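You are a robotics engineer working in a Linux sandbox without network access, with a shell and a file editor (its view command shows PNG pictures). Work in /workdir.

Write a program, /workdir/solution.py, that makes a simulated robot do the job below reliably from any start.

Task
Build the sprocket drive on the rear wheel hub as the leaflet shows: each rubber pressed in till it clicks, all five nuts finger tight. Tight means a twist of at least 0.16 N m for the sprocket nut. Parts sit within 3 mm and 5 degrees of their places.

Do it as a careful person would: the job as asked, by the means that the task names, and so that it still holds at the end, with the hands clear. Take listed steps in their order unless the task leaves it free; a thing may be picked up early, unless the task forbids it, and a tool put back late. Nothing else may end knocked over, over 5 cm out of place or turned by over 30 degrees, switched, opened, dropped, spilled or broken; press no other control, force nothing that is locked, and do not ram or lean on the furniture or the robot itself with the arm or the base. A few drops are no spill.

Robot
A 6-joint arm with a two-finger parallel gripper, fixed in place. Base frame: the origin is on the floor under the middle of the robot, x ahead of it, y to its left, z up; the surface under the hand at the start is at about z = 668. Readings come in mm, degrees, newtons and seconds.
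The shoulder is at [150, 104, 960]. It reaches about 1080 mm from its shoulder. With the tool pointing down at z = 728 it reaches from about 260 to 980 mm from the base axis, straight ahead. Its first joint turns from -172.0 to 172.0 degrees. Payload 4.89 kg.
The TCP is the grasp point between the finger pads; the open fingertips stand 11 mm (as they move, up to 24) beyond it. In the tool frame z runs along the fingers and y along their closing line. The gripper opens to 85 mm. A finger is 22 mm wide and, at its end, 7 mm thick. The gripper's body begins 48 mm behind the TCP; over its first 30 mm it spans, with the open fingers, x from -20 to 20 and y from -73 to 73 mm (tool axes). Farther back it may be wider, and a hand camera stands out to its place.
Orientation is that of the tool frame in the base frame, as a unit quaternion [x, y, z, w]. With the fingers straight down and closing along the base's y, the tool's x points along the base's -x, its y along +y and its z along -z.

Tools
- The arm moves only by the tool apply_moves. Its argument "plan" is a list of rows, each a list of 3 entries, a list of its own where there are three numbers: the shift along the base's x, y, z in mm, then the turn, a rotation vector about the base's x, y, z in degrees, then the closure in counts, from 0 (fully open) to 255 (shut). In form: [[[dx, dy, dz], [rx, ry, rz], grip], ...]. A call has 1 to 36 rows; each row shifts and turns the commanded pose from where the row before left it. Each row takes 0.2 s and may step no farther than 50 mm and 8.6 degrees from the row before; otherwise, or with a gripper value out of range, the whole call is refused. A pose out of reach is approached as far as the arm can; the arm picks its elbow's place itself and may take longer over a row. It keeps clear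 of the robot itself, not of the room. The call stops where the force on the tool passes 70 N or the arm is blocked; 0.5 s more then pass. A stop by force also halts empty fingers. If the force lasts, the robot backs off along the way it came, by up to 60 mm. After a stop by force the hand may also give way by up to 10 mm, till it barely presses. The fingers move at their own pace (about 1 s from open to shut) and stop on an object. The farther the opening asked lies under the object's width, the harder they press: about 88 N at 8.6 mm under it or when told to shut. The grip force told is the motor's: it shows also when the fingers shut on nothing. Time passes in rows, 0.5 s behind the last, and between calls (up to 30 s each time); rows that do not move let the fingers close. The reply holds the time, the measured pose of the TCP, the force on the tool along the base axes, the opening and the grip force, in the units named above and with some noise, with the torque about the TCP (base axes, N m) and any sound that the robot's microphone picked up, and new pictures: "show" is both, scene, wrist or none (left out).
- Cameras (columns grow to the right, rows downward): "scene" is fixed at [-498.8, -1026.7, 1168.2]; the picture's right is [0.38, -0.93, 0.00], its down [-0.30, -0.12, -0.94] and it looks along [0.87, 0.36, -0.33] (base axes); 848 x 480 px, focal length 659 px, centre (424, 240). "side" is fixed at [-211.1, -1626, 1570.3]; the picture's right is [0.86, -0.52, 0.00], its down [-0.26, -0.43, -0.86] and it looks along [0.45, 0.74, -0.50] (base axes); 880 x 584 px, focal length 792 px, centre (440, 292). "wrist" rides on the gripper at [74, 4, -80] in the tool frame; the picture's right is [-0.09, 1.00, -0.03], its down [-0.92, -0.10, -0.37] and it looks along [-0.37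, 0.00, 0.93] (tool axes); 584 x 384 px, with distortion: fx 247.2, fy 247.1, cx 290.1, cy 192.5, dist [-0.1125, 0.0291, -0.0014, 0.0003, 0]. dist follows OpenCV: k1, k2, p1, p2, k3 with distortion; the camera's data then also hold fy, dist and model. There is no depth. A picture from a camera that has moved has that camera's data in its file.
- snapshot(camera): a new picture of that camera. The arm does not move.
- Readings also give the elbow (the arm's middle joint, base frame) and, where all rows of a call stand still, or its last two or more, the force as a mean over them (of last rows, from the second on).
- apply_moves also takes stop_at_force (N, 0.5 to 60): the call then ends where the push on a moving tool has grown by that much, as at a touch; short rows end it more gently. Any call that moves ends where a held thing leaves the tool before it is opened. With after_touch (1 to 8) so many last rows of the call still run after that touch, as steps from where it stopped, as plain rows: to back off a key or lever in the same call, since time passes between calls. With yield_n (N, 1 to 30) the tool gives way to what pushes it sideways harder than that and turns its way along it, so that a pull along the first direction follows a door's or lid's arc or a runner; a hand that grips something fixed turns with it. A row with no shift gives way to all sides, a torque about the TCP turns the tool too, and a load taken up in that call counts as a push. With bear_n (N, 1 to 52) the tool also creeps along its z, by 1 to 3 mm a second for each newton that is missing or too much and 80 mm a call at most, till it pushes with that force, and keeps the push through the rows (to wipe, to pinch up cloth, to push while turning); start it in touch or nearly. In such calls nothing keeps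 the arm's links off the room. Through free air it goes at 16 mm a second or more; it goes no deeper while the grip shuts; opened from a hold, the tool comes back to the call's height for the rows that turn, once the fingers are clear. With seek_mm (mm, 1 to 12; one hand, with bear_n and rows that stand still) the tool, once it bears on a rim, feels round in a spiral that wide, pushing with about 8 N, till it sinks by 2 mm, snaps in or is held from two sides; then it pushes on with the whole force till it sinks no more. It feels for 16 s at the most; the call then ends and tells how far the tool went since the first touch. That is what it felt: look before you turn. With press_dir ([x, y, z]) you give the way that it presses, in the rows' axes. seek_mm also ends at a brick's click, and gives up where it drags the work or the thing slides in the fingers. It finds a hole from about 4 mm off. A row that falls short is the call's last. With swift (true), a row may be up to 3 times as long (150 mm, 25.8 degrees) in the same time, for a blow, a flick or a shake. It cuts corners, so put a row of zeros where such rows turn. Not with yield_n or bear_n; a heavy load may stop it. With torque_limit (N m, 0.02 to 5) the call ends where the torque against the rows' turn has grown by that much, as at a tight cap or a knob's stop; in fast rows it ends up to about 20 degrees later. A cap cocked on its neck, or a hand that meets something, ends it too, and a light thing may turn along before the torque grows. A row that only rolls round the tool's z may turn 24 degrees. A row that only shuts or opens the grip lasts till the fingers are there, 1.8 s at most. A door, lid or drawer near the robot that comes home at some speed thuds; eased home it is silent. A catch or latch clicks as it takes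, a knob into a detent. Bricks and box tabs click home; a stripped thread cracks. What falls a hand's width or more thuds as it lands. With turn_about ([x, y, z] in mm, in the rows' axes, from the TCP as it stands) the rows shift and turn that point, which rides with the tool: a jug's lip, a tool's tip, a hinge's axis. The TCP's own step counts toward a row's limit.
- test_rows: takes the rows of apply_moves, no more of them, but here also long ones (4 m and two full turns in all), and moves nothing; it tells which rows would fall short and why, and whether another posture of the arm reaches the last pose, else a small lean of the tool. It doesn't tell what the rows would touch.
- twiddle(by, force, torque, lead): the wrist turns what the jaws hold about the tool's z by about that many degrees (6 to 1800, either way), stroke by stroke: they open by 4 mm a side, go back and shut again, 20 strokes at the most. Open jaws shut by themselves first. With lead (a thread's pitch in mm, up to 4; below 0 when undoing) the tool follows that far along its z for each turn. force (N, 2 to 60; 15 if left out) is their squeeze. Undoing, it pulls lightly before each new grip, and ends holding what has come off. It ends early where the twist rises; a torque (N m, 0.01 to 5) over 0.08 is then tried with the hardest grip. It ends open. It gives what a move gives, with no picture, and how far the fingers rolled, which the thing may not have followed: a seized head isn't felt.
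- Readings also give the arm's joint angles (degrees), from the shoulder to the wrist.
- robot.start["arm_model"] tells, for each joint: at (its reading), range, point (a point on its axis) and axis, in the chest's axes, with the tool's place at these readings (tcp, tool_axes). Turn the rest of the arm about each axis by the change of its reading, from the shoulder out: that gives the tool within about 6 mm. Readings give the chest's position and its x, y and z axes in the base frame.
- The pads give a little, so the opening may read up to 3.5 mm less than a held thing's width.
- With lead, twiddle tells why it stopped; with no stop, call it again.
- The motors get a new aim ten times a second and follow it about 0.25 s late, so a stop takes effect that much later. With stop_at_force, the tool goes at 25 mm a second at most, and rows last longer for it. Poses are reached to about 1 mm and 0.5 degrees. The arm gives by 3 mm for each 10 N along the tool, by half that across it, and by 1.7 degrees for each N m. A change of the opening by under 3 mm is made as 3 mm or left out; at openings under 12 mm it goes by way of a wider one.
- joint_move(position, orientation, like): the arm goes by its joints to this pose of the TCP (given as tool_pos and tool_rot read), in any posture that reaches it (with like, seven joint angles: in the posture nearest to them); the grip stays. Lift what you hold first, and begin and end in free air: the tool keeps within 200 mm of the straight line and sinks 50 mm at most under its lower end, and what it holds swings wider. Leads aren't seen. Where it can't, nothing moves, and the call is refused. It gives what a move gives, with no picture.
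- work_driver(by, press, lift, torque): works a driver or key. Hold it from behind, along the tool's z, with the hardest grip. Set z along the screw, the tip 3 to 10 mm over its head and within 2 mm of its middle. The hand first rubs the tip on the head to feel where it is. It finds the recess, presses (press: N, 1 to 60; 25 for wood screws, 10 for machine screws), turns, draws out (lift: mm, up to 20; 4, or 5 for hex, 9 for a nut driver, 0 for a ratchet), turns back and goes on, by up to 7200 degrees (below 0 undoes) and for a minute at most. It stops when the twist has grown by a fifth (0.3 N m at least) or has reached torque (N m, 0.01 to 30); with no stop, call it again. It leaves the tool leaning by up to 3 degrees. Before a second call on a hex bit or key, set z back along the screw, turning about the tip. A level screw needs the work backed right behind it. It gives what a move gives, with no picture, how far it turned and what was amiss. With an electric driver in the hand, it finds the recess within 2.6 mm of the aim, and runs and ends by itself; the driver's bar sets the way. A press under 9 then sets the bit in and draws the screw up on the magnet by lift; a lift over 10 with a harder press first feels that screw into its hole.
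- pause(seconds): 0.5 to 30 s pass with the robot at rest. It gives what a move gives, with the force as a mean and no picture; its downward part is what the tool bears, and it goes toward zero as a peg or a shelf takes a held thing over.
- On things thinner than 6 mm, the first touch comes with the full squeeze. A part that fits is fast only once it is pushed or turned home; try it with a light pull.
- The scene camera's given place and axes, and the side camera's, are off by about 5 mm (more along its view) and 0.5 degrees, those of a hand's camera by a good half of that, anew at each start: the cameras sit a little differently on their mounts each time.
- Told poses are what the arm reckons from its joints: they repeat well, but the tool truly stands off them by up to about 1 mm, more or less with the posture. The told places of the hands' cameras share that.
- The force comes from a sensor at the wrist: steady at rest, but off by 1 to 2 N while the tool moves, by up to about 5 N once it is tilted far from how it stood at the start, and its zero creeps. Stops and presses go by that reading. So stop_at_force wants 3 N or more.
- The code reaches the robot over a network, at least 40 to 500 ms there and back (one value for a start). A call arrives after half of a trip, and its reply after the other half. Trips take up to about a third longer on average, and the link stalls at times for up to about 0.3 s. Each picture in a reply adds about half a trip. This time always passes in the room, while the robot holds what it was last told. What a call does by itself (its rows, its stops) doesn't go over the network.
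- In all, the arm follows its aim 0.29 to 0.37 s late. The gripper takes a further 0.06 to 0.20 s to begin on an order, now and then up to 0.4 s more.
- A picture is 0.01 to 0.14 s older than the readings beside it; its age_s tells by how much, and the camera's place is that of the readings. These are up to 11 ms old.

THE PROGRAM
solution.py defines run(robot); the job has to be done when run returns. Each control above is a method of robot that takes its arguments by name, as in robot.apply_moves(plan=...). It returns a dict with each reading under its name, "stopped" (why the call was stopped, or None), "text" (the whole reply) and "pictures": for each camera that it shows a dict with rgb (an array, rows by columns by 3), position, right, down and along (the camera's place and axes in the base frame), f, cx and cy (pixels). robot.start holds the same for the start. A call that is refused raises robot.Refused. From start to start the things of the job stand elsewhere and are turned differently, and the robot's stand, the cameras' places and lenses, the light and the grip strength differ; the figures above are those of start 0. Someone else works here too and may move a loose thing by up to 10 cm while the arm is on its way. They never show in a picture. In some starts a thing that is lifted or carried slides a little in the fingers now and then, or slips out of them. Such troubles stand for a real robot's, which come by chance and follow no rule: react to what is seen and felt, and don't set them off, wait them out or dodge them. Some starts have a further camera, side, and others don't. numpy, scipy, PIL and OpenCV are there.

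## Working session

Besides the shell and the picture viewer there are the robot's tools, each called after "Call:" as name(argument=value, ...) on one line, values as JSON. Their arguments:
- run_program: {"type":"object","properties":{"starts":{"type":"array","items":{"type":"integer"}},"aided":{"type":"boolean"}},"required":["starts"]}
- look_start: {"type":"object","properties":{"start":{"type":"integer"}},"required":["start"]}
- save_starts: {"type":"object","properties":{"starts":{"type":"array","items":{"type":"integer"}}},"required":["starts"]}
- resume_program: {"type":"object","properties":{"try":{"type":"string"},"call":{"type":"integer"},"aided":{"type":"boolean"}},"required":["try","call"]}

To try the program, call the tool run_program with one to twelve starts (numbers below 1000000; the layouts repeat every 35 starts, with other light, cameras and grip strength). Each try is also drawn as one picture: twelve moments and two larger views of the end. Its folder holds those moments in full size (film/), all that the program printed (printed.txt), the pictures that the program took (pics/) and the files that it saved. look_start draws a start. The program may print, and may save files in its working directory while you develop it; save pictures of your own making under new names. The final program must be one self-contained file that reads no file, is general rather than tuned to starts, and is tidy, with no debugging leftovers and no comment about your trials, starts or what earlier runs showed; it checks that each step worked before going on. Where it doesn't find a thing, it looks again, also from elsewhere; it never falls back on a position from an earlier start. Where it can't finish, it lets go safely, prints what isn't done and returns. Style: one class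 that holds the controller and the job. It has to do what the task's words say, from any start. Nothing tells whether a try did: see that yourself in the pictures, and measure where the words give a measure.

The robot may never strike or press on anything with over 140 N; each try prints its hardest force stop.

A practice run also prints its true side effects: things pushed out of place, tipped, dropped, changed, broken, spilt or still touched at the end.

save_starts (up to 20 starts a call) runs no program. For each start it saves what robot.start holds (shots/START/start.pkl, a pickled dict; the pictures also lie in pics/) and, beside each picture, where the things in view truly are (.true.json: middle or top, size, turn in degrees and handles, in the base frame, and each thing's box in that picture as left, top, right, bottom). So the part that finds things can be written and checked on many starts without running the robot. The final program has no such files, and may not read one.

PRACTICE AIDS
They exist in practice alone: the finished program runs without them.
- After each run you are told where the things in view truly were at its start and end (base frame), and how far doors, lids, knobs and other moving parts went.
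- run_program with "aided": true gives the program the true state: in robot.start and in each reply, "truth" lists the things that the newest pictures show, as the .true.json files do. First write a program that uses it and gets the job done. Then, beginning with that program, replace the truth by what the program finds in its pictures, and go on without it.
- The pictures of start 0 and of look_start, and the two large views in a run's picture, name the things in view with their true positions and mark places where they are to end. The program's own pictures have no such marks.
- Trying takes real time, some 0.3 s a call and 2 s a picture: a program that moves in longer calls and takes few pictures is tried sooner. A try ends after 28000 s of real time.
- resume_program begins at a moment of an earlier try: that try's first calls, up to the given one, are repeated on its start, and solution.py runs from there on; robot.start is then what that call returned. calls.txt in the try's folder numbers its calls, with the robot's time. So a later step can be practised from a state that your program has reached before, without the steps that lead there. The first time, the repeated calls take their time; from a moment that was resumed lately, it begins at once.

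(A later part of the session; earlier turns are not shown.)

```bash
cd /workdir; cat src/a_head.py src/b_vision.py
```

```text
"""Builds the sprocket drive on the rear wheel hub, in the leaflet's order.

Sleeve, five cush rubbers, carrier, sprocket, five nuts, spacer. All things are
found with the wrist camera, which is first calibrated on the hub itself.
Lengths are in mm, angles in degrees, forces in N and torques in N m.
A pose of the hand is (x, y, z, yaw, tilt); the tilt is about its closing line.
"""
from itertools import product
from types import SimpleNamespace as Record

import cv2
import numpy as np
from scipy.ndimage import maximum_filter
from scipy.optimize import least_squares
from scipy.spatial.transform import Rotation

# The kit's proportions. Radii scale with its measured width, heights with its measured height.
HUB = Record(face=68.0, radius=64.0, seal=18.65, pocket=13.15, pitch=43.0, flange=73.0)
AXLE = Record(radius=8.0, tip=5.5, height=58.2)
STUDS = Record(pitch=53.0, tip=4.0, hole=5.3, height=36.0, lead=1.5)
# width: between the pads; grip: fingertips over the underside; seat: top over the hub's face.
PARTS = {
    "sleeve": Record(radius=13.5, bore=8.45, height=10.0, width=27.0, grip=1.5, seat=10.0),
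    "rubber": Record(radius=12.7, bore=5.6, height=24.0, width=25.0, grip=12.0, seat=8.0),
    "carrier": Record(radius=65.8, bore=8.4, height=51.0, width=39.2, grip=33.0, seat=40.0,
                      pins=20.0, disc=28.0, studs=46.0),
    "sprocket": Record(radius=71.5, bore=38.7, height=7.0, width=33.8, grip=-1.0, seat=24.8,
                       rest=13.7),
    "nut": Record(radius=8.5, bore=5.2, height=11.0, width=17.0, grip=2.0, seat=36.0),
    "spacer": Record(radius=12.0, bore=8.45, height=14.0, width=24.0, grip=2.0, seat=54.0),
}
LARGE = ("carrier", "sprocket")
TWIST = Record(least=0.19, enough=0.24, aim=0.31)    # for a finger-tight nut

# The robot.
ARM = Record(root=np.array([60.0, 0.0, 960.0]), offset=134.0, wrist=100.0, hand=242.0,
             straight=817.0, longest=808.0, shortest=170.0, roll=168.0)
CAMERA = np.array([74.0, 4.0, -80.0])
OPEN = 85.0
HOVER = 10.0
TIPPING = {-45: 35, -35: 35, 20: -50, 30: -50}    # tilts between which a held part is tipped over
WIDTHS = [0.0, 8.8, 18.4, 35.2, 52.5, 68.5, OPEN]
COUNTS = [255, 230, 200, 150, 100, 50, 0]

# The map of the bench: its cells, and the gaps kept round things with the cost of not keeping them.
CELL = 2.0
GAPS = {2: 400.0, 4: 60.0, 8: 20.0, 16: 5.0}

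UP = np.array([0.0, 0.0, 1.0])
STILL = (np.zeros(3), np.zeros(3))


# ---------------------------------------------------------------- geometry

def heading(angle):
    """Level unit vector(s) at this angle from the base's x."""
    a = np.radians(angle)
    return np.stack([np.cos(a), np.sin(a), np.zeros_like(a)], -1)


def bearing(vector):
    return np.degrees(np.arctan2(vector[1], vector[0]))


def wrap(angle, period=360.0):
    return (angle + period / 2) % period - period / 2


def unit(vectors):
    return vectors / np.maximum(np.linalg.norm(vectors, axis=-1, keepdims=True), 1e-9)


def apart(a, b):
    """Distance as seen from above."""
    return np.linalg.norm(np.asarray(a)[..., :2] - np.asarray(b)[..., :2], axis=-1)


def at_height(point, z):
    return np.array([point[0], point[1], z], float)


def raised(pose, by):
    return np.r_[pose[:3] + by * UP, pose[3:]]


def five(centre, radius, angle):
    """The five places of a bolt circle."""
    return centre + radius * heading(angle + 72.0 * np.arange(5))


def turn(vector):
    return cv2.Rodrigues(np.radians(np.asarray(vector, float)))[0]


def attitude(yaw, tilt=0.0):
    """Tool axes: fingers down and turned by yaw, then their tips swung away from the camera."""
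    return turn(yaw * UP) @ turn([0.0, -tilt, 0.0]) @ np.diag([-1.0, 1.0, -1.0])


# ---------------------------------------------------------------- the robot's shape

def posture(pose):
    """The arm at a pose: its stretch, its first and last joint's angle, and its wrist's links."""
    axes = attitude(*pose[3:])
    wrist = pose[:3] - ARM.hand * axes[:, 2]
    aside = np.degrees(np.arcsin(min(1.0, ARM.offset / apart(wrist, ARM.root))))
    swing = bearing(wrist - ARM.root) - aside
    across = heading(swing + 90.0)
    outward = unit(np.cross(axes[:, 2], across))
    bend = wrist - ARM.wrist * outward
    forearm = bend - ARM.offset * across
    stretch = np.linalg.norm(forearm - ARM.root)
    elbow = (forearm + ARM.root + UP * np.sqrt(max(ARM.straight ** 2 - stretch ** 2, 0.0))) / 2
    return Record(stretch=stretch, swing=swing,
                  roll=np.degrees(np.arctan2(axes[:, 1] @ outward, -axes[:, 0] @ outward)),
                  links=[(wrist, bend - 25 * outward), (bend, forearm - 25 * across), (forearm, elbow)])


def facing(position, roll=0.0):
    """The upright pose at this position that has the last joint at roll."""
    return np.r_[position, posture(np.r_[position, 0.0, 0.0]).swing - roll, 0.0]


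def in_reach(pose):
    arm = posture(pose)
    return (ARM.shortest < arm.stretch < ARM.longest
            and abs(arm.roll) < ARM.roll and abs(arm.swing - pose[3]) < 180)


def drawn_in(pose):
    """The pose, shifted towards the robot as far as its reach demands."""
    pose = np.array(pose, float)
    while posture(pose).stretch > ARM.longest and apart(pose, ARM.root) > 300:
        pose[:3] -= 5.0 * heading(bearing(pose[:3] - ARM.root))
    return pose


def tip_length(opening):
    """How far the fingertips stand beyond the TCP; they swing on an arc."""
    return np.sqrt(57.0 ** 2 - (opening / 2 - 6.5) ** 2) - 33.1


def pinch_pose(low, depth, yaw, tilt, width):
    """The pose that has the fingers' lowest corners level with the point low, and their pads
    centred over it at depth above that."""
    axes, slant = attitude(yaw, tilt), np.radians(max(abs(tilt), 0.01))
    chord = min(depth / np.tan(slant), 22 / np.cos(slant) - depth * np.tan(slant))
    side = np.copysign(1.0, tilt)
    corner = low - side * heading(yaw) * (chord - depth * np.tan(slant)) / 2
    return np.r_[corner - 11 * side * axes[:, 0] - tip_length(width) * axes[:, 2], yaw, tilt]


def hand_blocks(opening):
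    """The fingers, their links and the palm, each as the eight corners of a block (tool frame)."""
    def section(z, half_x, y0, y1):
        return [(x, y, z) for x in (-half_x, half_x) for y in (y0, y1)]

    tip, pad = tip_length(opening), opening / 2
    blocks = [section(-48, 20, -40, 40) + section(-78, 30, -40, 40)]
    for s in (-1, 1):
        blocks.append(section(tip, 11, s * pad, s * (pad + 7))
                      + section(tip - 38, 11, s * pad, s * (pad + 14)))
        blocks.append(section(tip - 38, 17, s * pad, s * (pad + 28))
                      + section(-70, 20, s * 5, s * (64 + 0.22 * pad)))
    return np.array(blocks, float)


def hand_points(opening):
    """Points all over the fingers, the gripper's body and the camera (tool frame)."""
    camera = list(product((45, 102), (-24, 32), (-115, -68)))
    back = list(product((-60, -38), (-12, 12), (-115, -84)))
    shares = [(1 - s, s) for s in np.linspace(0, 1, 4)]
    blend = np.array([np.einsum("i,j,k", *mix).ravel() for mix in product(shares, repeat=3)])
    body = [42 * heading(np.arange(0, 360, 30)) + z * UP for z in range(-78, -290, -20)]
    return np.vstack([blend @ block for block in [*hand_blocks(opening), camera, back]] + body)


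def arm_points(pose):
    """Points on the underside of the wrist and the forearm."""
    around = heading(np.arange(0, 360, 60))
    shell = 48 * np.vstack([around, unit(around - UP), -UP])
    lines = np.vstack([np.linspace(a, b, 10) for a, b in posture(pose).links])
    return (lines[:, None] + shell).reshape(-1, 3)


# ---------------------------------------------------------------- pictures

def aim_view(view, mount):
    """Sets a view's true pose from its told pose and the camera's error on its bracket."""
    view.position = view.told_position + view.tool_axes @ mount[:3]
    view.axes = turn(mount[3:]).T @ view.told_axes


def project(view, points):
    """Pixel positions of points; far outside the picture for those out of the lens's field."""
    if points.size > 100000:    # in pieces, to spare memory
        return np.concatenate([np.float32(project(view, half)) for half in np.array_split(points, 2)])
    q = (points - view.position) @ view.axes.T
    depth = np.maximum(q[..., 2], 0.4 * np.hypot(q[..., 0], q[..., 1]) + 1e-6)
    x, y = q[..., 0] / depth, q[..., 1] / depth
    k1, k2, p1, p2, k3 = view.dist
    r = x * x + y * y
    gain = 1 + r * (k1 + r * (k2 + r * k3))
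    bent = np.stack([x * gain + 2 * p1 * x * y + p2 * (r + 2 * x * x),
                     y * gain + 2 * p2 * x * y + p1 * (r + 2 * y * y)], -1)
    return bent * view.focal + view.middle


def make_view(picture, mount, position, axes, opening):
    """A wrist picture with its camera model and a mask of what the hand leaves visible."""
    view = Record(
        rgb=np.asarray(picture["rgb"]),
        tool_axes=axes,
        told_position=np.array(picture["position"], float),
        told_axes=Rotation.from_matrix([picture[k] for k in ("right", "down", "along")]).as_matrix(),
        focal=np.array([picture["f"], picture.get("fy", picture["f"])]),
        middle=np.array([picture["cx"], picture["cy"]]),
        dist=picture.get("dist", [0.0] * 5))
    view.tone = np.sqrt(view.rgb / max(np.median(view.rgb[:200]), 1.0) + 0.05).astype(np.float32)
    view.edges = edge_directions(view.tone, 0.6)
    aim_view(view, mount)
    clear = np.ones(view.rgb.shape[:2], np.uint8)
    for block in hand_blocks(opening):
        corners = project(view, position + block @ axes.T)
        cv2.fillConvexPoly(clear, cv2.convexHull(corners.astype(np.int32)), 0)
    view.clear = cv2.erode(clear, np.ones((9, 9)), borderValue=0).astype(np.float32)
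    return view


def sample(image, pixels, method=cv2.INTER_LINEAR):
    """The image's values at a list or a grid of pixel positions."""
    image, grid = np.asarray(image, np.float32), np.float32(pixels).reshape(len(pixels), -1, 2)
    return cv2.remap(image, grid, None, method).reshape(pixels.shape[:-1] + image.shape[2:])


def level_grid(centre, half, step):
    """A square of points on the level plane through centre; columns run along x."""
    ticks = step * np.arange(-round(half / step), round(half / step) + 1)
    grid = np.empty((len(ticks), len(ticks), 3), np.float32)
    grid[..., 0], grid[..., 1], grid[..., 2] = centre[0] + ticks, centre[1] + ticks[:, None], centre[2]
    return grid


def edge_directions(tone, blur):
    """Cosine and sine of twice the angle of each pixel's gradient; weak edges fade."""
    tone = cv2.GaussianBlur(tone, (0, 0), blur)
    gx, gy = (cv2.Sobel(tone, -1, dx, 1 - dx, scale=0.125) for dx in (1, 0))
    xx, yy, xy = (gx * gx).sum(2), (gy * gy).sum(2), (gx * gy).sum(2)
    return np.array([xx - yy, 2 * xy]) / (xx + yy + np.float32(0.025 ** 2))


def edge_field(view, grid):
    """A view's edge directions on a level grid."""
    pixels = project(view, grid)
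    clear = cv2.erode(sample(view.clear, pixels), np.ones((3, 3)))
    return edge_directions(sample(view.tone, pixels), 0.8) * clear


def along_edges(field, cells, tangents):
    """For each cell, how well (-1 to 1) an edge there runs along the tangent."""
    twice = 2 * np.arctan2(tangents[..., 1], tangents[..., 0])
    return -sample(field[0], cells) * np.cos(twice) - sample(field[1], cells) * np.sin(twice)


def ring_map(field, radius):
    """How well (-1 to 1) a circle of so many cells, centred on each cell, lies along edges."""
    size = int(radius + 2)
    y, x = np.mgrid[-size:size + 1, -size:size + 1]
    band = np.maximum(0.0, 1 - abs(np.hypot(x, y) - radius))
    twice = 2 * np.arctan2(y, x)
    return sum(cv2.filter2D(part, -1, (band * wave(twice) / band.sum()).astype(np.float32),
                            borderType=cv2.BORDER_CONSTANT)
               for part, wave in zip(field, (np.cos, np.sin)))


def peaks(score, spacing, count):
    """Rows and columns of the highest local maxima."""
    rows, cols = np.nonzero((score == maximum_filter(score, spacing)) & (score > 0))
    best = np.argsort(-score[rows, cols])[:count]
    return rows[best], cols[best]


def best_wheel(grid, centre_map, hole_map, pitch):
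    """The best (score, centre, angle) of a round thing with five holes or studs on a circle."""
    step = grid[0, 1, 0] - grid[0, 0, 0]
    angles = np.arange(0.0, 72.0, 1.5)
    offsets = np.array([five(0.0, pitch / step, a)[:, :2] for a in angles])
    best = (-1.0, grid[0, 0], 0.0)
    for row, col in zip(*peaks(centre_map, 5, 40)):
        holes = sample(hole_map, offsets + (col, row)).mean(1)
        score = 0.4 * centre_map[row, col] + 0.6 * holes.max()
        if score > best[0]:
            best = (score, grid[row, col].copy(), angles[holes.argmax()])
    return best


def spot_hub(view, centre, half, sizes):
    """Searches a level square for the hub's face: (score, centre, angle, apparent size)."""
    step = (view.position[2] - centre[2]) / view.focal[0]
    grid = level_grid(centre, half, step)
    field = edge_field(view, grid)
    found = []
    for size in sizes:
        rim, seal, pocket = (ring_map(field, r * size / step)
                             for r in (HUB.radius, HUB.seal, HUB.pocket))
        found.append(best_wheel(grid, (rim + seal) / 2, pocket, HUB.pitch * size) + (size,))
    return max(found, key=lambda f: f[0])


def crossing(sights):
    """The point nearest to several lines of sight, each given by two points."""
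    matrix, vector = np.zeros((3, 3)), np.zeros(3)
    for eye, point in sights:
        across = np.eye(3) - np.outer(unit(point - eye), unit(point - eye))
        matrix += across
        vector += across @ eye
    return np.linalg.solve(matrix, vector)
```

```bash
cd /workdir; cat src/c_fit.py src/d_parts.py
```

```text
# ---------------------------------------------------------------- outlines
# An outline is an array of rows: point, tangent, and +1 or -1 where its outside is
# known to be the brighter or the darker side. A solid is (x, y, foot, top, radius).

def circle(centre, radius, outside=0, count=36):
    angles = np.arange(count) * 360.0 / count
    return np.c_[centre + radius * heading(angles), heading(angles + 90), np.full(count, outside)]


def hexagon(centre, flat, angle):
    normals = np.repeat(angle + 60.0 * np.arange(6), 7)
    along = np.tile(np.linspace(-0.42, 0.42, 7), 6)[:, None]
    tangents = heading(normals + 90)
    return np.c_[centre + flat * (heading(normals) + along * tangents), tangents, np.zeros(42)]


def hidden(points, eye, solids):
    """Which points lie behind one of the upright cylinders, seen from eye."""
    slope = (eye - points)[:, :2] / np.maximum(eye[2] - points[:, 2:], 1.0)
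    behind = np.zeros(len(points), bool)
    for x, y, foot, top, radius in solids:
        offset = (x, y) - points[:, :2]
        rise = (offset * slope).sum(1) / ((slope ** 2).sum(1) + 1e-9)
        rise = np.clip(rise, np.maximum(foot - points[:, 2], 0), np.maximum(top - points[:, 2], 0))
        near = np.linalg.norm(offset - slope * rise[:, None], axis=1) < radius
        behind |= near & (points[:, 2] < top - 1.0)
    return behind


def trace(view, outline, solids):
    """An outline in a picture: its pixels, its directions there, and which of them are in sight."""
    pixels = project(view, outline[:, :3])
    along = unit(project(view, outline[:, :3] + 0.1 * outline[:, 3:6]) - pixels)
    visible = (sample(view.clear, pixels) > 0.99) & ~hidden(outline[:, :3], view.position, solids)
    return pixels, along, visible


def agreement(views, outline, solids=()):
    """For each point of an outline that a view has in sight, how well it runs along an edge."""
    scores = [np.zeros(1)]
    for view in views:
        pixels, along, visible = trace(view, outline, solids)
        scores.append(along_edges(view.edges, pixels, along)[visible])
    return np.concatenate(scores)


def find_edges(view, outline, solids, reach):
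    """For each visible point of an outline, the strongest edge within reach pixels across it."""
    pixels, along, visible = trace(view, outline, solids)
    normal = np.c_[-along[:, 1], along[:, 0]]
    ticks = 0.25 * np.arange(-round(4 * reach) - 3, round(4 * reach) + 4)
    line = pixels[:, None] + normal[:, None] * ticks[:, None]
    profile = np.mean([sample(view.tone, line + k * along[:, None], cv2.INTER_CUBIC)
                       for k in (-0.8, 0.0, 0.8)], 0)
    step, ticks = profile[:, 6:] - profile[:, :-6], ticks[3:-3]
    strength = np.linalg.norm(step, axis=2) * (step.sum(2) * outline[:, 6:] >= 0)
    best = np.clip((strength * np.exp(-0.5 * (ticks / reach) ** 2)).argmax(1), 1, len(ticks) - 2)
    before, peak, after = (strength[np.arange(len(best)), best + k] for k in (-1, 0, 1))
    between = np.clip(0.5 * (before - after) / np.minimum(before - 2 * peak + after, -1e-9), -1, 1)
    return Record(pixels=pixels + normal * (ticks[best] + 0.25 * between)[:, None],
                  normal=normal, visible=visible, found=visible & (peak > 0.04))


def fit(shape, guess, slack, views, reaches=(3.0, 2.0, 1.5), calibrate=False):
    """Fits shape(values) -> (outline, solids) to the edges in the views.

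    slack is how far each value may be expected to lie from its guess. With calibrate, the last
    six values are the camera's error on its bracket. Returns the values and the share of the
    visible outline that lies on an edge.
    """
    def misses(values):
        points = shape(values)[0][:, :3]
        if calibrate:
            for view in views:
                aim_view(view, values[-6:])
        return np.concatenate([((project(v, points) - e.pixels) * e.normal).sum(1)[e.found]
                               for v, e in zip(views, edges)])

    guess, slack = np.array(guess, float), np.array(slack, float)
    change = np.zeros(len(guess))
    for reach in reaches:
        outline, solids = shape(guess + slack * change)
        edges = [find_edges(view, outline, solids, reach) for view in views]
        change = least_squares(lambda c: np.r_[misses(guess + slack * c), np.repeat(0.1 * c, 9)],
                               change, loss="cauchy", f_scale=reach / 5, max_nfev=15).x
        close = abs(misses(guess + slack * change)) < 0.5
    visible = max(sum(e.visible.sum() for e in edges), 0.25 * len(outline))
    return guess + slack * change, close.sum() / visible


def hub_shape(values):
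    """values: centre of the face, angle of a pocket, scale of width, scale of height."""
    centre, angle, wide, tall = values[:3], values[3], values[4], values[5]
    tip = centre + UP * AXLE.height * tall
    rings = [circle(p, HUB.pocket * wide) for p in five(centre, HUB.pitch * wide, angle)]
    rings += [circle(centre, HUB.radius * wide), circle(centre, HUB.seal * wide),
              circle(tip, AXLE.tip * wide)]
    return np.vstack(rings), [(*centre, tip[2], (AXLE.radius + 1) * wide)]


def axle_scale(views, face, wide):
    """The kit's scale of height: the one that puts the axle's end on edges in all views."""
    def on_edges(tall):
        grid = level_grid(face + UP * AXLE.height * tall, 12.0, 0.5)
        maps = [ring_map(edge_field(view, grid), AXLE.tip * wide / 0.5) for view in views]
        return np.mean(maps, 0)[len(grid) // 2, len(grid) // 2]

    return max(np.arange(0.7, 1.45, 0.005), key=on_edges)


# ---------------------------------------------------------------- the bench and the parts in pictures

def tint(rgb):
    """Colour without brightness: the logarithms of red and of blue over green."""
    rgb = np.log(np.asarray(rgb) + 3.0)
    return rgb[..., [0, 2]] - rgb[..., [1]]


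def colour_at(views, points):
    """The median colour of those points that are in sight."""
    pixels = [project(view, points) for view in views]
    colours = np.vstack([sample(v.rgb, p)[sample(v.clear, p) > 0.99] for v, p in zip(views, pixels)])
    return np.median(colours, 0) if len(colours) else np.zeros(3)


def disc(radius):
    """A round brush for the map."""
    return cv2.getStructuringElement(cv2.MORPH_ELLIPSE, (2 * round(radius / CELL) + 1,) * 2)


def bare_bench(view, grid, bench_tint, white):
    """Which cells of a grid on the bench are in sight, and which of them show bare bench."""
    pixels = project(view, grid)
    seen = sample(view.clear, pixels) > 0.99
    rgb = cv2.GaussianBlur(sample(view.rgb, pixels), (0, 0), 0.7)
    slope = np.hypot(*(cv2.Sobel(np.log(rgb.mean(2) + 10), -1, dx, 1 - dx, scale=0.125)
                       for dx in (0, 1)))
    off_colour = np.linalg.norm(tint(cv2.blur(rgb, (3, 3))) - bench_tint, axis=2)
    alike = off_colour < 0.03 + 0.3 * np.linalg.norm(bench_tint - white)
    plain = cv2.medianBlur((seen & alike & (slope < 0.08)).astype(np.uint8), 3)
    plain = cv2.morphologyEx(plain, cv2.MORPH_OPEN, np.ones((3, 3)))
    _, patch, stats, _ = cv2.connectedComponentsWithStats(plain, connectivity=4)
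    plain &= (stats[:, cv2.CC_STAT_AREA] > 400)[patch]
    return seen, seen & (cv2.dilate(plain, disc(CELL)) > 0)


def tall_things(grid, bare, known):
    """A safe guess at the height of the large things on the map that are not among the known ones.

    Seen from the robot, they are taken to rise a little more steeply than a standing leaflet.
    """
    def polar(cells, size, way=0):
        root = tuple((ARM.root - grid[0, 0])[:2] / CELL)
        return cv2.warpPolar(cells.astype(np.float32), size, root, 900, cv2.WARP_FILL_OUTLIERS + way)

    other = (~bare & ~known).astype(np.uint8)
    large = cv2.dilate(cv2.morphologyEx(other, cv2.MORPH_OPEN, disc(32)), disc(16)) & other
    open_bench = cv2.findNonZero(cv2.morphologyEx(bare.astype(np.uint8), cv2.MORPH_OPEN, disc(20)))
    if open_bench is None:
        raise RuntimeError("the bench was not made out")
    bench = cv2.fillConvexPoly(np.zeros_like(other), cv2.convexHull(open_bench), 1)
    rays = polar(large, (900, 2880)) * (polar(bench, (900, 2880)).cumsum(1) > 0)
    passed = rays.cumsum(1)
    depth = passed - np.maximum.accumulate(passed * (rays == 0), 1)
    return np.minimum(2.5 * CELL * polar(depth, bare.shape, cv2.WARP_INVERSE_MAP), 330.0)


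def part_outline(kind, values, wide, tall):
    """Outline and solids of a part. values: centre of its top, its angle, its lean about x and y."""
    size, origin = PARTS[kind], np.zeros(3)
    rings, solids = [circle(origin, size.bore * wide, int(kind in ("rubber", "nut", "carrier")))], []
    if kind == "carrier":
        plate, tips = (UP * (z - size.height) * tall for z in (size.disc, size.studs))
        rings += [circle(p, STUDS.tip * wide, count=20) for p in five(tips, STUDS.pitch * wide, values[3])]
        rings += [circle(plate, size.radius * wide), circle(origin, size.width / 2 * wide)]
        solids = [(*(values[:3] + plate), values[2], size.width / 2 * wide)]
    elif kind == "sprocket":
        holes = five(origin, STUDS.pitch * wide, values[3])
        rings += [circle(p, STUDS.hole * wide, count=20) for p in holes]
    elif kind == "nut":
        rings.append(hexagon(origin, size.radius * wide, values[3]))
    else:
        rings.append(circle(origin, size.radius * wide))
    outline, lean = np.vstack(rings), turn([values[4], values[5], 0.0]).T
    return np.c_[outline[:, :3] @ lean + values[:3], outline[:, 3:6] @ lean, outline[:, 6]], solids


def proportions(part, views, wide, tall):
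    """Fits a small part's bore and rim each by itself. Gives the share of them that then lies
    on edges, and by how much they miss the part's sizes. Blur makes a wall look thicker."""
    def shape(values):
        bore, rim = (part_outline(part.kind, np.r_[values[:4], 0, 0], wide * (1 + more / radius), tall)[0]
                     for more, radius in zip(values[4:], (size.bore, size.radius)))
        return np.vstack([bore[:36], rim[36:]]), []

    size = PARTS[part.kind]
    values, support = fit(shape, np.r_[part.top, part.angle, 0, 0], [2, 2, 2, 5, 2, 2], views)
    return support, np.maximum(abs(values[4:] - (-0.6, 0.25)) - (0.6, 0.5), 0).sum()


def lying_outline(kind, middle, angle, eye, wide, tall):
    """The edges that a small part shows to this eye when it lies with its bore along angle."""
    size, axes = PARTS[kind], np.array([heading(angle + 90), UP, heading(angle)])
    sight, radius = axes @ (eye - middle), size.radius * wide
    end = UP * np.copysign(size.height * tall / 2, sight[2])
    near, far = (hexagon(at, radius, 30.0) if kind == "nut" else circle(at, radius) for at in (end, -end))
    flank = radius * (1.155 * heading(0.0) if kind == "nut" else unit(np.cross(UP, sight)))
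    flanks = [np.r_[side + share * end, UP, 0]
              for side in (flank, -flank) for share in np.linspace(-0.8, 0.8, 12)]
    outline = np.vstack([near, circle(end, size.bore * wide), far[far[:, :2] @ sight[:2] > 0], flanks])
    return np.c_[outline[:, :3] @ axes + middle, outline[:, 3:6] @ axes, outline[:, 6]]


def spot_lying(views, kind, middle, wide, tall):
    """The best (score, middle, angle) of a part that lies on its side about there."""
    shifts = level_grid(np.zeros(3), 12.0, 0.75).reshape(-1, 1, 3)
    best = (-1.0, middle, 0.0)
    for angle in np.arange(0.0, 180.0, 5.0):
        scores = np.zeros(len(shifts))
        for view in views:
            outline = lying_outline(kind, middle, angle, view.position, wide, tall)
            pixels = project(view, outline[:, :3] + shifts)
            scores += along_edges(view.edges, pixels, trace(view, outline, ())[1]).mean(1) / len(views)
        if scores.max() > best[0]:
            best = (scores.max(), middle + shifts[scores.argmax(), 0], angle)
    return best


def shows_bush(view, top, wide):
    """Whether a rubber has the bright rim of its steel bush on top."""
    *bush, rubber = (colour_at([view], circle(top, radius * wide)[:, :3]).mean()
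                     for radius in (6.0, 6.4, 6.8, 9.5))
    return max(bush) > 1.25 * rubber


def has_colour(kind, colour, white):
    """Whether a top face's colour suits the kind: red, golden or colourless."""
    red, blue = tint(colour) - white
    if kind == "spacer":
        return red > 0.6
    if kind in ("sleeve", "sprocket"):
        return red < 0.6 and blue < -0.3
    return red < 0.35 and blue > -0.4


def spot_parts(view, kind, centre, half, wide, tall, step=None):
    """Rough (score, top, angle) of upright parts of a kind whose tops lie level with centre."""
    size = PARTS[kind]
    step = step or (view.position[2] - centre[2]) / view.focal[0]
    step = step if kind in LARGE else min(step, 1.0)
    grid = level_grid(centre, half + size.radius * wide, step)
    field = edge_field(view, grid)

    def rings(radius, below=0.0):
        level = edge_field(view, grid - np.float32(UP * below * tall)) if below else field
        return ring_map(level, radius * wide / step)

    if kind == "sprocket":
        return [best_wheel(grid, rings(size.bore), rings(STUDS.hole), STUDS.pitch * wide)]
    if kind == "carrier":
        body = (rings(size.radius, size.height - size.disc) + rings(size.bore)) / 2
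        return [best_wheel(grid, body, rings(STUDS.tip, size.height - size.studs), STUDS.pitch * wide)]
    score = 0.6 * rings(size.bore) + 0.4 * rings(size.radius + 0.4 * (kind == "nut"))
    angles = np.arange(0.0, 60.0, 4.0)
    sides = np.array([hexagon(np.zeros(3), size.radius * wide / step, a) for a in angles])
    found = []
    for row, col in zip(*peaks(score, int(15 / step), 25)):
        match = along_edges(field, sides[..., :2] + (col, row), sides[..., 3:5])
        found.append((score[row, col], grid[row, col].copy(), angles[match.sum(1).argmax()]))
    return found


def spot_leaning(view, kind, centre, lean, wide, tall):
    """The score and the rough values of a large part near centre that leans by this rotation."""
    back = turn(-lean)
    view = Record(**vars(view))
    view.position, view.axes = centre + back @ (view.position - centre), view.axes @ back.T
    score, top, angle = spot_parts(view, kind, centre, 40.0, wide, tall, step=1.3)[0]
    return score, np.r_[centre + (top - centre) @ back, angle, lean[:2]]
```

```bash
cd /workdir && cat src/e_motion.py
```

```text
class SprocketDrive:
    """The controller and the job. A step that goes wrong raises RuntimeError and is tried again."""

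    def __init__(self, robot):
        self.robot = robot
        self.reading = robot.start
        self.opening = OPEN
        self.ceiling = self.position[2] + 20.0
        self.mount = np.zeros(6)    # the camera's error on its bracket: shift and turn
        self.relief = []            # for each gap, the heights that the hand has to stay over
        self.airway = None          # the heights to stay over on the way from place to place
        self.loose = {}             # where the large parts lie on the bench
        self.hints = {}             # for each kind, places worth a closer look
        self.shift = 0.0            # how far aside the viewpoints are turned in a repeated search
        self.built = []             # top and radius of the hub and of each part on it
        self.failed = []            # poses in which a grasp went wrong
        self.missing = {kind: 5 if kind in ("rubber", "nut") else 1 for kind in PARTS}
        self.fallen = {}            # the kinds of which one may lie on its side: the way its top points
        self.strangers = {}         # for each kind, where other kits' parts lie that look like it
        self.held = None
        self.lost = {}              # for each kind, where one has last slipped out of the fingers
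        self.stuck = None           # a part that has got only part of the way into its place
        self.clicked = False
        self.nuts = []              # the nuts that have been tightened

    # ------------------------------------------------------------ the arm

    @property
    def position(self):
        return np.array(self.reading["tool_pos"], float)

    @property
    def axes(self):
        return Rotation.from_quat(self.reading["tool_rot"]).as_matrix()

    @property
    def push(self):
        return self.reading["wrist_force"][2]

    @property
    def twist(self):
        return self.reading["ft_torque"][2]

    @property
    def pose(self):
        """The hand's pose, its yaw counted so that no change of it crosses the last joint's end."""
        axes, joints = self.axes, self.reading["joint angles"]
        rough = joints[0] - joints[-1]
        yaw = rough + wrap(bearing(axes[:, 1]) - 90 - rough)
        tilt = np.degrees(np.arctan2(axes[:, 2] @ heading(yaw), -axes[2, 2]))
        return np.r_[self.position, yaw, tilt]

    def send(self, steps, swift=False, **limits):
        """Runs (shift, turn) steps with the present opening. Tells whether a limit ended them."""
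        grip = int(round(np.interp(self.opening, WIDTHS, COUNTS)))
        rows = [[[float(v) for v in shift], [float(v) for v in spin], grip] for shift, spin in steps]
        for first in range(0, len(rows), 36):
            self.reading = self.robot.apply_moves(plan=rows[first:first + 36], swift=swift, **limits)
            self.clicked |= any(word in str(self.reading.get("heard")) for word in ("snap", "click"))
            stop = self.reading["stopped"] or ""
            if self.held and ("left the tool" in stop or self.reading["finger_force"] < 3):
                kind, top, self.held = self.held.kind, self.position + self.axes @ self.held.top, None
                self.lost[kind], self.fallen[kind] = at_height(top, self.level(kind)), np.zeros(3)
                self.hints[kind].insert(0, self.lost[kind])
                raise RuntimeError(f"the {kind} slipped out of the fingers")
            if stop and not limits:
                raise RuntimeError(stop)
            if stop:
                return True
        return False

    def follow(self, poses, pace=40.0, rate=8.0, **limits):
        """Goes straight from pose to pose, by pace mm and rate degrees a row at most."""
        last, axes, steps = self.pose, self.axes, []
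        for pose in poses:
            change = pose - last
            count = int(max(np.linalg.norm(change[:3]) / pace, np.linalg.norm(change[3:]) / rate)) + 1
            for between in np.linspace(last, pose, count + 1)[1:]:
                axes, before = attitude(*between[3:]), axes
                steps.append((change[:3] / count,
                              Rotation.from_matrix(axes @ before.T).as_rotvec(degrees=True)))
            last = pose
        return self.send(steps + [STILL], swift=rate > 8.0, **limits)

    def settle(self, pose):
        """Goes to a pose nearby as exactly as the arm can."""
        self.follow([pose], pace=15.0)
        for _ in range(3):
            if apart(self.position, pose) < 0.35:
                break
            self.send([(0.5 * (pose[:3] - self.position), np.zeros(3)), STILL])

    def rise(self, by, aside=(0.0, 0.0)):
        """Raises the hand's aim, whether or not the hand is free to follow."""
        self.send([(at_height(aside, by) / 3, np.zeros(3))] * 3 + [STILL])

    def feel(self, depth, force, pace=1.0, spin=0.0):
        """Goes down by depth, turning the held part by spin, or till the hand meets this force."""
        count = int(abs(depth) / pace) + 1
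        pivot = dict(turn_about=(self.axes @ self.held.top).tolist()) if spin else {}
        steps = [(-UP * depth / count, UP * spin / count)] * count
        return self.send(steps + [STILL], stop_at_force=force, **pivot)

    def grip(self, opening):
        self.opening = float(np.clip(opening, 0.0, OPEN))
        self.send([STILL, STILL])

    def look(self):
        picture = self.robot.snapshot(camera="wrist")["pictures"]["wrist"]
        return make_view(picture, self.mount, self.position, self.axes, self.reading["grip_width"])

    # ------------------------------------------------------------ keeping clear of things

    def map_bench(self, views, centre, radius):
        """Enters what the views show. Round centre, what two of them see replaces older knowledge."""
        seen, bare = np.sum([bare_bench(v, self.grid, self.bench_tint, self.white) for v in views], 0)
        self.bare = (bare > 0) | (self.bare & ((seen < 2) | (apart(self.grid, centre) > radius)))
        self.was_bare |= self.bare

    def draw_relief(self, without=None):
        """Works out the heights to stay over, leaving out the part that is to be taken."""
        height = np.maximum(self.towers, 26.0 * self.tall) * ~self.bare
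        solids = self.built + [(top, PARTS[kind].radius * self.wide) for kind, top in self.loose.items()
                               if not (without and without.kind == kind)]
        if without:
            height[apart(self.grid, without.top) < 1.12 * PARTS[without.kind].radius * self.wide + 8] = 0
        for top, radius in solids:
            height = np.maximum(height, (top[2] - self.bench) * (apart(self.grid, top) < radius + 1))
        self.relief = [cv2.dilate((height + gap * (height > 0)).astype(np.float32), disc(gap))
                       for gap in GAPS]
        self.airway = np.maximum(self.relief[-1] + 8, np.float32(55.0 * self.tall))

    @property
    def solids(self):
        return [(*top[:2], self.bench, top[2], radius) for top, radius in self.built]

    def height_at(self, layer, points):
        return sample(layer, (points - self.grid[0, 0])[..., :2] / CELL, cv2.INTER_NEAREST)

    def body(self, opening):
        """Points on the hand and on what it holds (tool frame)."""
        return np.vstack([hand_points(opening)] + ([self.held.points] if self.held else []))

    def overlaps(self, pose, body, layers):
        """For each map of heights, by how much the arm would have to rise to stay over it."""
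        points = np.vstack([pose[:3] + body @ attitude(*pose[3:]).T, arm_points(pose)])
        return [(self.bench + self.height_at(layer, points) - points[:, 2]).max() for layer in layers]

    def crowding(self, pose, body):
        """The cost of how near the arm comes to things at this pose."""
        depths = self.overlaps(pose, body, self.relief)
        return sum(cost * (1 + depth / 20) for cost, depth in zip(GAPS.values(), depths) if depth > 0)

    def lifted(self, pose, body):
        """The pose, brought into reach and raised till it is well clear of everything."""
        for _ in range(40):
            pose = drawn_in(pose)
            rise = 0.0 if self.airway is None else self.overlaps(pose, body, [self.airway])[0]
            if rise < 0.1:
                break
            pose = raised(pose, min(rise, 15.0))
        return pose

    def travel(self, goal):
        """Goes up as far as is needed, round the robot's base, and down to the goal."""
        ends = np.array([self.pose, goal])
        body = np.vstack([self.body(self.opening), hand_points(self.reading["grip_width"])])
        count = int(max(apart(*ends) / 36, np.linalg.norm(ends[1, 3:] - ends[0, 3:]) / 7.5)) + 1
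        ends[:, :2] = [(apart(end, ARM.root), bearing(end[:3] - ARM.root)) for end in ends]
        way = np.linspace(*ends, 3 * count + 1)
        way[:, :2] = (ARM.root + way[:, :1] * heading(way[:, 1]))[:, :2]
        for _ in range(2):
            way = np.array([self.lifted(pose, body) for pose in way])
            z = maximum_filter(way[:, 2], 5)
            way[:, 2] = np.minimum(np.maximum.accumulate(z), np.maximum.accumulate(z[::-1])[::-1])
        way = [drawn_in(pose) for pose in way[::3]]
        self.follow([way[0], *way, way[-1], goal])

    def change_opening(self, opening):
        """Takes the empty hand clear of everything; the fingers then move on its further way."""
        if self.reading["grip_width"] < OPEN - 5:
            self.travel(self.lifted(self.pose, self.body(self.opening)))
        self.opening = opening

    def look_from(self, position, roll=0.0):
        """A picture from this place, or from as near to it as the arm can safely be."""
        self.travel(self.lifted(facing(drawn_in(facing(position))[:3], roll), self.body(self.opening)))
        return self.look()

    def look_inward(self, position, side):
        """A picture from this place, with the camera standing out towards the bearing side."""
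        return self.look_from(position, np.clip(wrap(facing(position)[3] - side + 180), -160, 160))

    def free_spot(self, radius, near):
        """A place on the bench with room for a thing of this radius and for the hand round it."""
        def room(blocked):
            return cv2.distanceTransform((~blocked).astype(np.uint8), cv2.DIST_L2, 5) * CELL

        lacks = [radius + 45 - room(~self.bare), 130 - room(self.relief[0] > 60 * self.tall),
                 abs(apart(self.grid, ARM.root) - 600) - 180]
        cost = apart(self.grid, near) + 30 * np.maximum(lacks, 0).sum(0)
        return at_height(self.grid[np.unravel_index(cost.argmin(), cost.shape)], self.bench)
```

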